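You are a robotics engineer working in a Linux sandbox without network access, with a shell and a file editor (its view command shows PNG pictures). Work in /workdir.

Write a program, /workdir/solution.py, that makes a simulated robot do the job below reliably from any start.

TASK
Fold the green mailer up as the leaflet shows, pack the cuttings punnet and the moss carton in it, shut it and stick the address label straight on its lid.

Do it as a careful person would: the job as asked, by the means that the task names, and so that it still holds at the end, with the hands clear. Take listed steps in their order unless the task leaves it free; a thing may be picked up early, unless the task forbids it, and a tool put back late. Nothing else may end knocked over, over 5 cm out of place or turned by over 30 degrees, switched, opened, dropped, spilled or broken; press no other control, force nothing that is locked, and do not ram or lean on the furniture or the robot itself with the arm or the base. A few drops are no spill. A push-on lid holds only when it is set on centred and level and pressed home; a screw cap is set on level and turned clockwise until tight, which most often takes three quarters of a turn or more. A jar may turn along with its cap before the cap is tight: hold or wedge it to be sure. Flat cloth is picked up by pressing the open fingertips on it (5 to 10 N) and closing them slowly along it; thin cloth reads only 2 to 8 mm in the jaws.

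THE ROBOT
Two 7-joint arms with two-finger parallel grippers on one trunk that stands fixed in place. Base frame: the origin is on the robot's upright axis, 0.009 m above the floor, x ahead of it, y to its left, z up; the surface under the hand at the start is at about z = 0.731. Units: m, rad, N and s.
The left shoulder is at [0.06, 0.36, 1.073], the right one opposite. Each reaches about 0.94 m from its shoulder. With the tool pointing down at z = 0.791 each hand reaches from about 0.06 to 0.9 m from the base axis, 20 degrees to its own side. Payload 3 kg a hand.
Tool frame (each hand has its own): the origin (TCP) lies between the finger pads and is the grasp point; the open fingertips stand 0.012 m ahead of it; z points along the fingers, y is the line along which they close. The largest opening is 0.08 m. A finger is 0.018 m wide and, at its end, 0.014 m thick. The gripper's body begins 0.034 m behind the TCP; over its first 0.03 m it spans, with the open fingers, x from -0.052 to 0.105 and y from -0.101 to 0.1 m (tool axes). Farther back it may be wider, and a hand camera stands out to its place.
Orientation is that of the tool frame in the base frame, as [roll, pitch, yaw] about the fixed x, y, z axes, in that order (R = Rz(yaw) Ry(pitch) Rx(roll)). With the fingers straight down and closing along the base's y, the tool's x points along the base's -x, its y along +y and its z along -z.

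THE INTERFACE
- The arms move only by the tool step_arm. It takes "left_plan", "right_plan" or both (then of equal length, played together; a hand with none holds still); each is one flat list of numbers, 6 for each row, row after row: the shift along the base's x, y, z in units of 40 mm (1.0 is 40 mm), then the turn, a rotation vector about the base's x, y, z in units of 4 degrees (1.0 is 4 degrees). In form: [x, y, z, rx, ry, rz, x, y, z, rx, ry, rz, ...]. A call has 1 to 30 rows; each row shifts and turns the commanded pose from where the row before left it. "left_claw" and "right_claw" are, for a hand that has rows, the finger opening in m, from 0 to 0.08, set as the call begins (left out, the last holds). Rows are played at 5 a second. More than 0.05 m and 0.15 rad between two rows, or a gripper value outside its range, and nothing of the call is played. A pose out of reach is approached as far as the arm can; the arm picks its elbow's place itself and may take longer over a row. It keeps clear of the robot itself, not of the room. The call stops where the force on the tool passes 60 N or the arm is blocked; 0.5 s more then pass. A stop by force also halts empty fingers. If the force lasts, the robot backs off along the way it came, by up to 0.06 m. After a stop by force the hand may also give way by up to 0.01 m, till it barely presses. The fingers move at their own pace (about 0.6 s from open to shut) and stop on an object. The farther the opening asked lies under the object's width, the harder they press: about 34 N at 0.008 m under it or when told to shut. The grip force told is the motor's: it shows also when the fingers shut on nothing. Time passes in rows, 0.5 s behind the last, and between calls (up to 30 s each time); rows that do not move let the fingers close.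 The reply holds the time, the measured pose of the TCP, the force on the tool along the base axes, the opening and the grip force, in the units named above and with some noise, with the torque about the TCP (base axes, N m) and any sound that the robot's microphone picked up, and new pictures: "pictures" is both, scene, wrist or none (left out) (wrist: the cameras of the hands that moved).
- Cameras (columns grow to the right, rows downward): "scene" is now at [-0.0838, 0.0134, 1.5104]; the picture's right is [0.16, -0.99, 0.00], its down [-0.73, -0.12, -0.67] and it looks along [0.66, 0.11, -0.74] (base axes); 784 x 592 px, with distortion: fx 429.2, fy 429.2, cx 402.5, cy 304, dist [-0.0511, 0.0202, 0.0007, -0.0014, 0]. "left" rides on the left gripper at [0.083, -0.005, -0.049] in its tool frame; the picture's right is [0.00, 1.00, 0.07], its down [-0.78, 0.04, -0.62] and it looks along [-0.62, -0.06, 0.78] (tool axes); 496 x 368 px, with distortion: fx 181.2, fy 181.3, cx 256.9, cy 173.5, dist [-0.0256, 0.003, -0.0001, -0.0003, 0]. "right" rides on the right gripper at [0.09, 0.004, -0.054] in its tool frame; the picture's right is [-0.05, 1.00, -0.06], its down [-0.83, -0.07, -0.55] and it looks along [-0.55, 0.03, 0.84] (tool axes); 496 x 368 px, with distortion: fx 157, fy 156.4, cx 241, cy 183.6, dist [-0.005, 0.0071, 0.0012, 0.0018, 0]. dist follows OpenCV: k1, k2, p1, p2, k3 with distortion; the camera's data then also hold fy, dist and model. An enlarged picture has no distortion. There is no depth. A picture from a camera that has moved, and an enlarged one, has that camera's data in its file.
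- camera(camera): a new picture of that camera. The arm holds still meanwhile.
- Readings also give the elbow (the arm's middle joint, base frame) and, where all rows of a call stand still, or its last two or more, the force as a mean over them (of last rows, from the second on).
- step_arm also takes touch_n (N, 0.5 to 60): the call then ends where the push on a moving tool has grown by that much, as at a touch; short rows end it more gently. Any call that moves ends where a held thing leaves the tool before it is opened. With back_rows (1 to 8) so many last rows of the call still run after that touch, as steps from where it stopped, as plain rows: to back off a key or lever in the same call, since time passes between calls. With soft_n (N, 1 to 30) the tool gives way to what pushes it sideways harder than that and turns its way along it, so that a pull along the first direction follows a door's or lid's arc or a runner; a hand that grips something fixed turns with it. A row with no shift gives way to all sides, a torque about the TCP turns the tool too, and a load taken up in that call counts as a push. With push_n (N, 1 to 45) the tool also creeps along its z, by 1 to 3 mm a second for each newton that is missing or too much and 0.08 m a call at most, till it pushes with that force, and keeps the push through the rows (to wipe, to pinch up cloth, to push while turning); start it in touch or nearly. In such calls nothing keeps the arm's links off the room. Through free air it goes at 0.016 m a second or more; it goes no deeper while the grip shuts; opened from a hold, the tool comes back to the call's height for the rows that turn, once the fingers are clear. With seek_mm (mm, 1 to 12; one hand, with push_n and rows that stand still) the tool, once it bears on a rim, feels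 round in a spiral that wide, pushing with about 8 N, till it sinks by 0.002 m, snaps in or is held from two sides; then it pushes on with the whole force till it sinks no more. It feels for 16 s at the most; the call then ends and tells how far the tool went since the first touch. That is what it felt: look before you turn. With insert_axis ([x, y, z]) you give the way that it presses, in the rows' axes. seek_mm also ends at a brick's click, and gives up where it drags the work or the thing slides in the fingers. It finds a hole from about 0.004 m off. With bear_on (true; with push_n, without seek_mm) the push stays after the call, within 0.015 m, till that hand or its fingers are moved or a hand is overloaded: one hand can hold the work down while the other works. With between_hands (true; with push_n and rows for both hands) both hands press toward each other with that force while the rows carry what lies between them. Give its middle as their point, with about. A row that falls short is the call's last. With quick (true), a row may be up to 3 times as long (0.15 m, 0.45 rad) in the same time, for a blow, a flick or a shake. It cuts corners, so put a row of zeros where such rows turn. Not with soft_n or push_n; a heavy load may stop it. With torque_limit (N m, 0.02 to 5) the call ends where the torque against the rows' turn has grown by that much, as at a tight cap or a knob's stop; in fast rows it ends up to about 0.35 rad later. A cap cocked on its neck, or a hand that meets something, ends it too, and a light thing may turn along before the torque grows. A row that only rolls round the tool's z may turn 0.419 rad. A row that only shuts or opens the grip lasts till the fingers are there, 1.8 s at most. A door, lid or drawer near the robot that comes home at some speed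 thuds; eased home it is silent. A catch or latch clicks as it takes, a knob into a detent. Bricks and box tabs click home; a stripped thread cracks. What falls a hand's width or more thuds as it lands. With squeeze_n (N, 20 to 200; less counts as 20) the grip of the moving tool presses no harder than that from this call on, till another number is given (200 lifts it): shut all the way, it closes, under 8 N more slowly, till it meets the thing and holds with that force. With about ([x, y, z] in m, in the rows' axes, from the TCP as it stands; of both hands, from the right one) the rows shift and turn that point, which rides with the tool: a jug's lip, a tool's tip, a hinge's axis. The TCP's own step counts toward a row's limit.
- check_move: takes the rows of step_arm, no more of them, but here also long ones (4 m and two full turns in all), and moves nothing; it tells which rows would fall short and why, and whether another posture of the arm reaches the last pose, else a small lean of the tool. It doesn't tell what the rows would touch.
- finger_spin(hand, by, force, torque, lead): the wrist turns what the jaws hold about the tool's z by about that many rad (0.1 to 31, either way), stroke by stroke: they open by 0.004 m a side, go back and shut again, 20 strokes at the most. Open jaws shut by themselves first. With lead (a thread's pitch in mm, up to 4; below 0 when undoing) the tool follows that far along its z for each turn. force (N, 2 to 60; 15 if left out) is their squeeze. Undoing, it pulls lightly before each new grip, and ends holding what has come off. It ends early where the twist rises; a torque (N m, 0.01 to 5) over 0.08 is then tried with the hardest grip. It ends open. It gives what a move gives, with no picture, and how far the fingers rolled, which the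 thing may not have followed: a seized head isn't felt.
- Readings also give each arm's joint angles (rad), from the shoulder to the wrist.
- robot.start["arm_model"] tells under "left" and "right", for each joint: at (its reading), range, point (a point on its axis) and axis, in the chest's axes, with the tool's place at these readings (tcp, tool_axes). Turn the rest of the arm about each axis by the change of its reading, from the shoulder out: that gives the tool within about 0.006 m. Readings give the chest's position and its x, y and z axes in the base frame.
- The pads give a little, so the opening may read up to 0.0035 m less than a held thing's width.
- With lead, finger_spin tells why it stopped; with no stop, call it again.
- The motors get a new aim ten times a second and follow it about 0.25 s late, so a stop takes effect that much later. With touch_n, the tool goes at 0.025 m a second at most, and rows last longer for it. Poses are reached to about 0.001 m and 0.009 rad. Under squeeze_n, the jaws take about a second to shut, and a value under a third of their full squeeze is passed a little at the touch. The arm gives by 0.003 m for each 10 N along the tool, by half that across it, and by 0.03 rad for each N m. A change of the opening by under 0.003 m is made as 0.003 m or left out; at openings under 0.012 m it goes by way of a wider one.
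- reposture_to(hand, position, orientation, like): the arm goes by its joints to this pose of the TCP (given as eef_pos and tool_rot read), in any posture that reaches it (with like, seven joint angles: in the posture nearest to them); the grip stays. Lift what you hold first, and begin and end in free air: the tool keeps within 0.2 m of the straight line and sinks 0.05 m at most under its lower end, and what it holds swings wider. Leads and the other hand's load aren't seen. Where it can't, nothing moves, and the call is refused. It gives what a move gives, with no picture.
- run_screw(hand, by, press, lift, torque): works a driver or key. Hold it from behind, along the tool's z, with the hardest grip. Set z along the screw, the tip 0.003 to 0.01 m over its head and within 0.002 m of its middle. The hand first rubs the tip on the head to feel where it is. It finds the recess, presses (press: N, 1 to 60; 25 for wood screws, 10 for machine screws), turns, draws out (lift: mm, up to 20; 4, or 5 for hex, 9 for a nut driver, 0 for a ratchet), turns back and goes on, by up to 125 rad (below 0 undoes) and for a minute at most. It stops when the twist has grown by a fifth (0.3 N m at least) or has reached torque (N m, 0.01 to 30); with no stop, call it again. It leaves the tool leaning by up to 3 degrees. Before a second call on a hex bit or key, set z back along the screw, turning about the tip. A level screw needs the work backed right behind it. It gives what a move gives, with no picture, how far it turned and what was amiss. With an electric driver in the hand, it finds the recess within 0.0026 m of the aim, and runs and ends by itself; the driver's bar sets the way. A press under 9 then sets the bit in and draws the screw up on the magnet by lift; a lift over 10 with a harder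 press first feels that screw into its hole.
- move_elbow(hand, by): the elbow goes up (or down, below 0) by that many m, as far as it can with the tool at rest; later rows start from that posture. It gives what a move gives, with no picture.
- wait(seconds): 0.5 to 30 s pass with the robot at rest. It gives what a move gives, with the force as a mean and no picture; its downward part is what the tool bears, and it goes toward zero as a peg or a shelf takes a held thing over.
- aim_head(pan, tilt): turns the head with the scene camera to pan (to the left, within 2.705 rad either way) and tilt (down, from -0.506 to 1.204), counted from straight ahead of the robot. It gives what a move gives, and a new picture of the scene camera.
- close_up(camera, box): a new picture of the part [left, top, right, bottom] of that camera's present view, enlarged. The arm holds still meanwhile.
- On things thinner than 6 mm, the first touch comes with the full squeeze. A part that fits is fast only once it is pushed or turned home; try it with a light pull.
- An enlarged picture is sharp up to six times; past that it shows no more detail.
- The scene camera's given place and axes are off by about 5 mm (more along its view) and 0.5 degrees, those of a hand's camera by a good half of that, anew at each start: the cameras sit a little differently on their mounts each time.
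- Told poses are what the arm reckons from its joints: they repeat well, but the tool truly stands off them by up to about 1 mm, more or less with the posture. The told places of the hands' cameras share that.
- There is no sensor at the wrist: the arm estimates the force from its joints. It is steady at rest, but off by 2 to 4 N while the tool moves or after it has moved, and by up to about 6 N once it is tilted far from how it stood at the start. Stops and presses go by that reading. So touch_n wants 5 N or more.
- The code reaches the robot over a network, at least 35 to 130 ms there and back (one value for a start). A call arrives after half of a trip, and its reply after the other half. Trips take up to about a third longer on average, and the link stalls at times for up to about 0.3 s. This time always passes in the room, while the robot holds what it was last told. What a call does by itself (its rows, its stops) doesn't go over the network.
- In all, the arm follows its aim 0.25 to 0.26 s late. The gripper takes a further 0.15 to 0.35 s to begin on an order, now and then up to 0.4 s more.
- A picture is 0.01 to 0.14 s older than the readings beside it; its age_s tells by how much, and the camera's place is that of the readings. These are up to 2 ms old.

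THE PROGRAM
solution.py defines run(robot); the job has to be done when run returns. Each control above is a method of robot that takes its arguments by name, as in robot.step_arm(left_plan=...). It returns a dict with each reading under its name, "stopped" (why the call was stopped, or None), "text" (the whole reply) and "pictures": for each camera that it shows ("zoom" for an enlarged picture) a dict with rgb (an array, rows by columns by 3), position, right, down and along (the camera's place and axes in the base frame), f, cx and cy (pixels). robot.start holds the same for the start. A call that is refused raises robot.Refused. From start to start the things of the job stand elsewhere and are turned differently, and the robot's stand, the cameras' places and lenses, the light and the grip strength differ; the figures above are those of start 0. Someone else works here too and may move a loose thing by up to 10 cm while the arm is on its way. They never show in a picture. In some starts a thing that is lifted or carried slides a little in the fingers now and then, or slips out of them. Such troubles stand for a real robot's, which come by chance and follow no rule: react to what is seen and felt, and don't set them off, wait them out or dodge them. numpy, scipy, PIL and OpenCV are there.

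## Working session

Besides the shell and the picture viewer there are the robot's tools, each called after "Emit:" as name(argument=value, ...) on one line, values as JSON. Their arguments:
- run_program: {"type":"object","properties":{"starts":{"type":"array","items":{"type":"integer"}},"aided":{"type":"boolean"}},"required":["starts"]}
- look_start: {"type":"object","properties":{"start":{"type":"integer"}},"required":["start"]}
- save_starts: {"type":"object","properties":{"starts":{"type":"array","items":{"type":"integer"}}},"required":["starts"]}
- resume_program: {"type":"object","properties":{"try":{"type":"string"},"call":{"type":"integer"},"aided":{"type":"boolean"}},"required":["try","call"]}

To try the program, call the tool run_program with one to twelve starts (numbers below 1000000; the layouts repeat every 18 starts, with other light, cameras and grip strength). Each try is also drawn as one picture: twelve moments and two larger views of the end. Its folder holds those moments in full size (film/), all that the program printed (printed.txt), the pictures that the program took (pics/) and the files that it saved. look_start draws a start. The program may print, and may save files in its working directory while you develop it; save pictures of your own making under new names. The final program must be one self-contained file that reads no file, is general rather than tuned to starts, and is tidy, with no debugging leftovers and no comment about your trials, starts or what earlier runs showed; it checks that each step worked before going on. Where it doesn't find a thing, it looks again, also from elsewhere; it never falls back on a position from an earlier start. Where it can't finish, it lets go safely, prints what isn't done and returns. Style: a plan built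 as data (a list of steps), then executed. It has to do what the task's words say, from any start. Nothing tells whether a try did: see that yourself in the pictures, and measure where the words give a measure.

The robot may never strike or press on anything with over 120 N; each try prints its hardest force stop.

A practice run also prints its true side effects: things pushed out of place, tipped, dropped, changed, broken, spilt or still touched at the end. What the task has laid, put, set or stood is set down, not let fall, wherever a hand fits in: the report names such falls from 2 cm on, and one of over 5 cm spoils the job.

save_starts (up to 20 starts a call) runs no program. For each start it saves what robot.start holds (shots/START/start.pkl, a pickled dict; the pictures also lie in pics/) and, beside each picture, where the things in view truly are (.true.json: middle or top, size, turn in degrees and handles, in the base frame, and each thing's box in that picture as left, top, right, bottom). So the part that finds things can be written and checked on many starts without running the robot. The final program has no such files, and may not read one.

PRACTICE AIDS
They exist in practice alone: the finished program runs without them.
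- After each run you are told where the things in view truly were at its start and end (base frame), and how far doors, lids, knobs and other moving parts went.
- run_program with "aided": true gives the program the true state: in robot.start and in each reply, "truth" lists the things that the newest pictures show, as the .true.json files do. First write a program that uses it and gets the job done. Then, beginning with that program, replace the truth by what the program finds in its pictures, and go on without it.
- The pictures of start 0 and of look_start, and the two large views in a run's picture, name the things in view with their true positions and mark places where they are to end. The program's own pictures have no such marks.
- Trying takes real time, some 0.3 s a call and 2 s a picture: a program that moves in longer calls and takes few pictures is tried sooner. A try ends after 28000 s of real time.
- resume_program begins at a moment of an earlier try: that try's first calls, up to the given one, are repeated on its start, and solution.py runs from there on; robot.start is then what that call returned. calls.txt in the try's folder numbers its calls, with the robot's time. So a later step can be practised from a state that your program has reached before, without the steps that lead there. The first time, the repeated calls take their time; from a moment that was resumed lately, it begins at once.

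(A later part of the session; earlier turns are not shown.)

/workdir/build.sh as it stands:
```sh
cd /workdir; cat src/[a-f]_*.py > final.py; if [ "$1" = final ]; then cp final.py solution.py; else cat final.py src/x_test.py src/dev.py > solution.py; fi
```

```bash
cd /workdir; awk '/^def shut_lid/{f=1} f&&/^def /&&!/shut_lid/{g=1} /^class Job/{g=0} g' runs/033_start1/solution.py | head -90; grep STEPS runs/033_start1/solution.py | head -1; cat runs/033_start1/printed.txt | cut -c1-160 | head -30; grep -h "STEPS =" runs/0{23,24,25,28,29,30}_start1/solution.py; cat runs/023_start1/printed.txt runs/024_start1/printed.txt | cut -c1-150
```

```text
def zoom(job, P, half=45, cam='scene'):
    pic = job.robot.camera(camera=cam)['pictures'][cam]
    d = P / 1000 - pic['position']
    u, v = pic['cx'] + pic['f'] * (d @ pic['right']) / (d @ pic['along']), pic['cy'] + pic['f'] * (d @ pic['down']) / (d @ pic['along'])
    try:
        job.robot.close_up(camera=cam, box=[int(u - half), int(v - half * .75), int(u + half), int(v + half * .75)])
    except Exception as e:
        print('nozoom', cam)


def lab(job, tag):
    job.note(tag)
    t = job.things['address label']
    print('   L', job.box.local(1000 * vec(*t['centre'])).round(), t['yaw'] - job.box.yaw, t['tilt'], [round(1000 * z - job.z) for z in t['foot_top_z']], job.arms.opening('left'))
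    zoom(job, job.arms.pose('left')[0], 50, 'right')


def peel(job):
    arms, t = job.arms, job.things['address label']
    F = Frame(1000 * vec(*t['centre']), t['yaw'])
    arms.go('right', *arms.flight('right', F.pose(330, -20, 120, tool(0))), F.pose(260, -20, 90, tool(0, 35)))
    R = tool(180, lean_y=-57)
    arms.go('left', *arms.flight('left', F.pose(-60, -60, 110, tool(180))), F.pose(0, -65, 40, R), F.pose(0, -60, 0, R), jaws=24)
    arms.go('left', F.pose(0, -27, 0, R), speed=30)
    lab(job, 'at')
    arms.grip('left', 0)
    lab(job, 'shut')
    for y, z in ((-32, 8), (-42, 25), (-60, 50)):
        arms.go('left', F.pose(0, y, z, R), speed=SLOW)
        lab(job, 'peel')


def lay(job):
    arms, B = job.arms, job.box
    R = tool(180, lean_y=-57)
    arms.go('left', raised(arms.aim['left'], 20), B.pose(22, -14, 66 + 60, R))
    arms.go('right', raised(arms.aim['right'], 60), B.pose(330, 30, 170, tool(0, 20)), B.pose(270, 10, 130, tool(0, 45)))
    for y, z in ((-14, 44), (-16, 35), (-21, 24), (-25, 14)):
        arms.go('left', B.pose(22, y, 66 + z, R), speed=SLOW)
        lab(job, 'lay')
    arms.grip('left', 6)
    lab(job, 'open')
    for y, z in ((-32, 17), (-45, 17), (-70, 17)):
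        arms.go('left', B.pose(22, y, 66 + z, R), speed=SLOW)
        lab(job, 'off')


def unstick(job):
    arms, B = job.arms, job.box
    R = tool(180, lean_y=-57)
    P = turn('z', 40) @ tool(0, 35)
    press = B.pose(20, 27, 66 + 5, P)
    arms.go('right', B.pose(150, 90, 150, P), raised(press, 30), jaws=0)
    arms.go('right', raised(press, 5), speed=STEADY)
    arms.go('right', raised(press, -6), speed=SLOW)
    lab(job, 'pressed')
    arms.grip('left', 8)
    for y, z in ((-29, 16), (-33, 16), (-40, 16), (-60, 16)):
        arms.go('left', B.pose(22, y, 66 + z, R), speed=SLOW)
        lab(job, 'off')
    arms.go('right', raised(press, 60))
    arms.go('right', B.pose(270, 10, 130, tool(0, 45)))
    lab(job, 'end')


def run(robot):
    robot = Listen(robot)
    job = Job(robot)
    try:
        for step, *args in STEPS:
            step(job, *args)
    except Trouble as e:
        print('TROUBLE', step.__name__, str(e)[:150]); job.note()
    robot.wait(seconds=0.5)
STEPS = [(unstick,)]
708  None bw=91 fw=88 liw=84 llw=98 low=90 lwt=95 l=91 riw=102 rlw=98 row=90 rwt=77 tf=88
714 pressed (480, 140, 736, -103.0, 0) [-2, 1, 1] [4, -1, 13] rbe=90
   L [24.  3. 75.] 0.0 17 [64, 86] 0.3
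717 off (480, 140, 736, -103.0, 0) [0, 0, 1] [2, 1, 12] 
   L [23.  3. 72.] 0.0 14 [64, 81] 8.7
719 off (480, 140, 736, -103.0, 0) [-1, 0, 0] [2, 0, 12] 
   L [23.  1. 66.] 0.0 3 [64, 67] 8.7
721 off (480, 140, 736, -103.0, 0) [-1, -1, 0] [2, 1, 12] 
   L [23.  1. 66.] 0.0 3 [64, 67] 8.7
724 off (480, 140, 736, -103.0, 0) [-1, -1, 0] [2, 1, 12] 
   L [23.  1. 66.] 0.0 3 [64, 67] 8.7
727 end (479, 139, 736, -103.0, 0) [-1, -1, -1] [-1, 3, 2] 
   L [24.  2. 64.] 0.0 3 [62, 66] 8.7
STEPS = [(park, 'right'), (drag, 'left', 0, -16), (crease_walls,), (raise_wall, 'left', 1), (raise_wall, 'right', -1)]
STEPS = [(park,'right'),(hold_flap,'left'),(fold_ears,'right'),(hold_flap,'right'),(fold_ears,'left'),(park,'left'),(park,'right')]
STEPS = [(hold_flap,'right'),(right_back_wall,),(roll_side,'right'),(park,'right'),(park,'left')]
STEPS = [(test_latch,),(park,'left'),(park,'right')]
STEPS = [(pinch_front,'right'),(fold_wing,'left'),(let_go_front,'right'),(Job.locate,),(hold_wall,'left'),(fold_wing,'right'),(open_lid,'right'),(pack,'right','cuttings punnet'),(shut_lid,'right'),(park,'right'),(park,'left'),(Job.locate,)]
STEPS = [(let_go_wall,'left'),(Job.locate,),(hold_wall,'left'),(shut_lid,'right'),(park,'right'),(park,'left'),(Job.locate,)]
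1  (487, 145, 736, -99.0, 0) 
9 pressed (488, 144, 736, -99.0, 0) [2, -3, 15] [0, 0, 0] 
10 dragged (476, 146, 736, -99.0, 0) [1, 3, 12] [0, 0, 0] 
12  (474, 147, 736, -99.0, 0) [1, -2, 0] [0, 0, 0] 
24  (475, 146, 736, -99.0, 0) [1, -5, 20] [0, 0, 0] 
35 up (479, 146, 736, -99.0, 0) [-1, 5, 18] [0, -4, 3] fw=71
43  (478, 146, 736, -99.0, 0) [0, -6, 18] [0, 1, -1] fw=30
55 up (500, 142, 778, -99.0, 53) [1, -1, 17] [-2, 2, 2] bw=52 fw=61
60  (483, 145, 758, -99.0, 24) [1, -1, 0] [-2, 3, 1] bw=24 fw=39
73  (479, 146, 736, -98.0, 0) [1, 0, 1] [0, 2, 26] bw=24 fw=39
80 over (477, 147, 736, -98.0, 0) [1, -1, 0] [0, 2, 26] bw=120 fw=38 l=9 tf=3
96 held (478, 147, 736, -98.0, 0) [-1, 2, 9] [0, 4, 27] bw=145 fw=38 lbe=-18 rbe=-18
102  (478, 147, 736, -98.0, 0) [0, -2, 1] [0, 3, 28] bw=85 fw=38 rbe=-4
117  (479, 146, 736, -98.0, 0) [1, -7, 25] [0, 3, 0] bw=85 fw=38 lbe=-4
124 over (484, 146, 736, -97.0, 0) [2, -1, 24] [-1, -1, 4] bw=84 fw=118 lbe=-4 rbe=-4
138 held (486, 146, 736, -96.0, 0) [2, 0, 23] [1, -1, 6] bw=76 fw=140 lbe=-4 lfe=-8 rbe=-4 rfe=-8
142  (485, 147, 736, -97.0, 0) [1, -1, 23] [0, 2, 0] bw=76 fw=83 lbe=-4
143  (484, 147, 736, -97.0, 0) bw=76 fw=83 lbe=-4
177 hooked (483, 147, 737, -97.0, 0) [6, -11, 53] [1, 5, 3] lbe=-4 rbe=68
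187 hooked (486, 148, 737, -96.0, 0) [5, -8, 51] [1, 5, 2] lbe=-4 rbe=36 rfe=66
204 in (486, 148, 740, -97.0, 2) [5, -7, 51] [2, 4, 4] bw=79 fw=76 lbe=-4 low=2 rbe=148 rfe=156
207  (486, 148, 736, -97.0, 0) [4, -8, 51] [-1, 5, 3] lbe=-4 rbe=88 rfe=93
240 hooked (485, 149, 736, -96.0, 0) [-2, -1, 2] [0, -1, 24] lbe=77 rbe=88 rfe=93
249 hooked (490, 148, 736, -97.0, 0) [-1, -3, 1] [0, 1, 24] fw=89 lbe=41 lfe=73 rbe=88 rfe=93
267 in (489, 147, 737, -97.0, 0) [-3, -4, -1] [3, 2, 24] bw=80 fw=76 lbe=151 lfe=162 rbe=88 rfe=93
271  (489, 147, 736, -97.0, 0) [-1, -3, 1] [3, 2, 24] lbe=90 lfe=97 rbe=88 rfe=93
```

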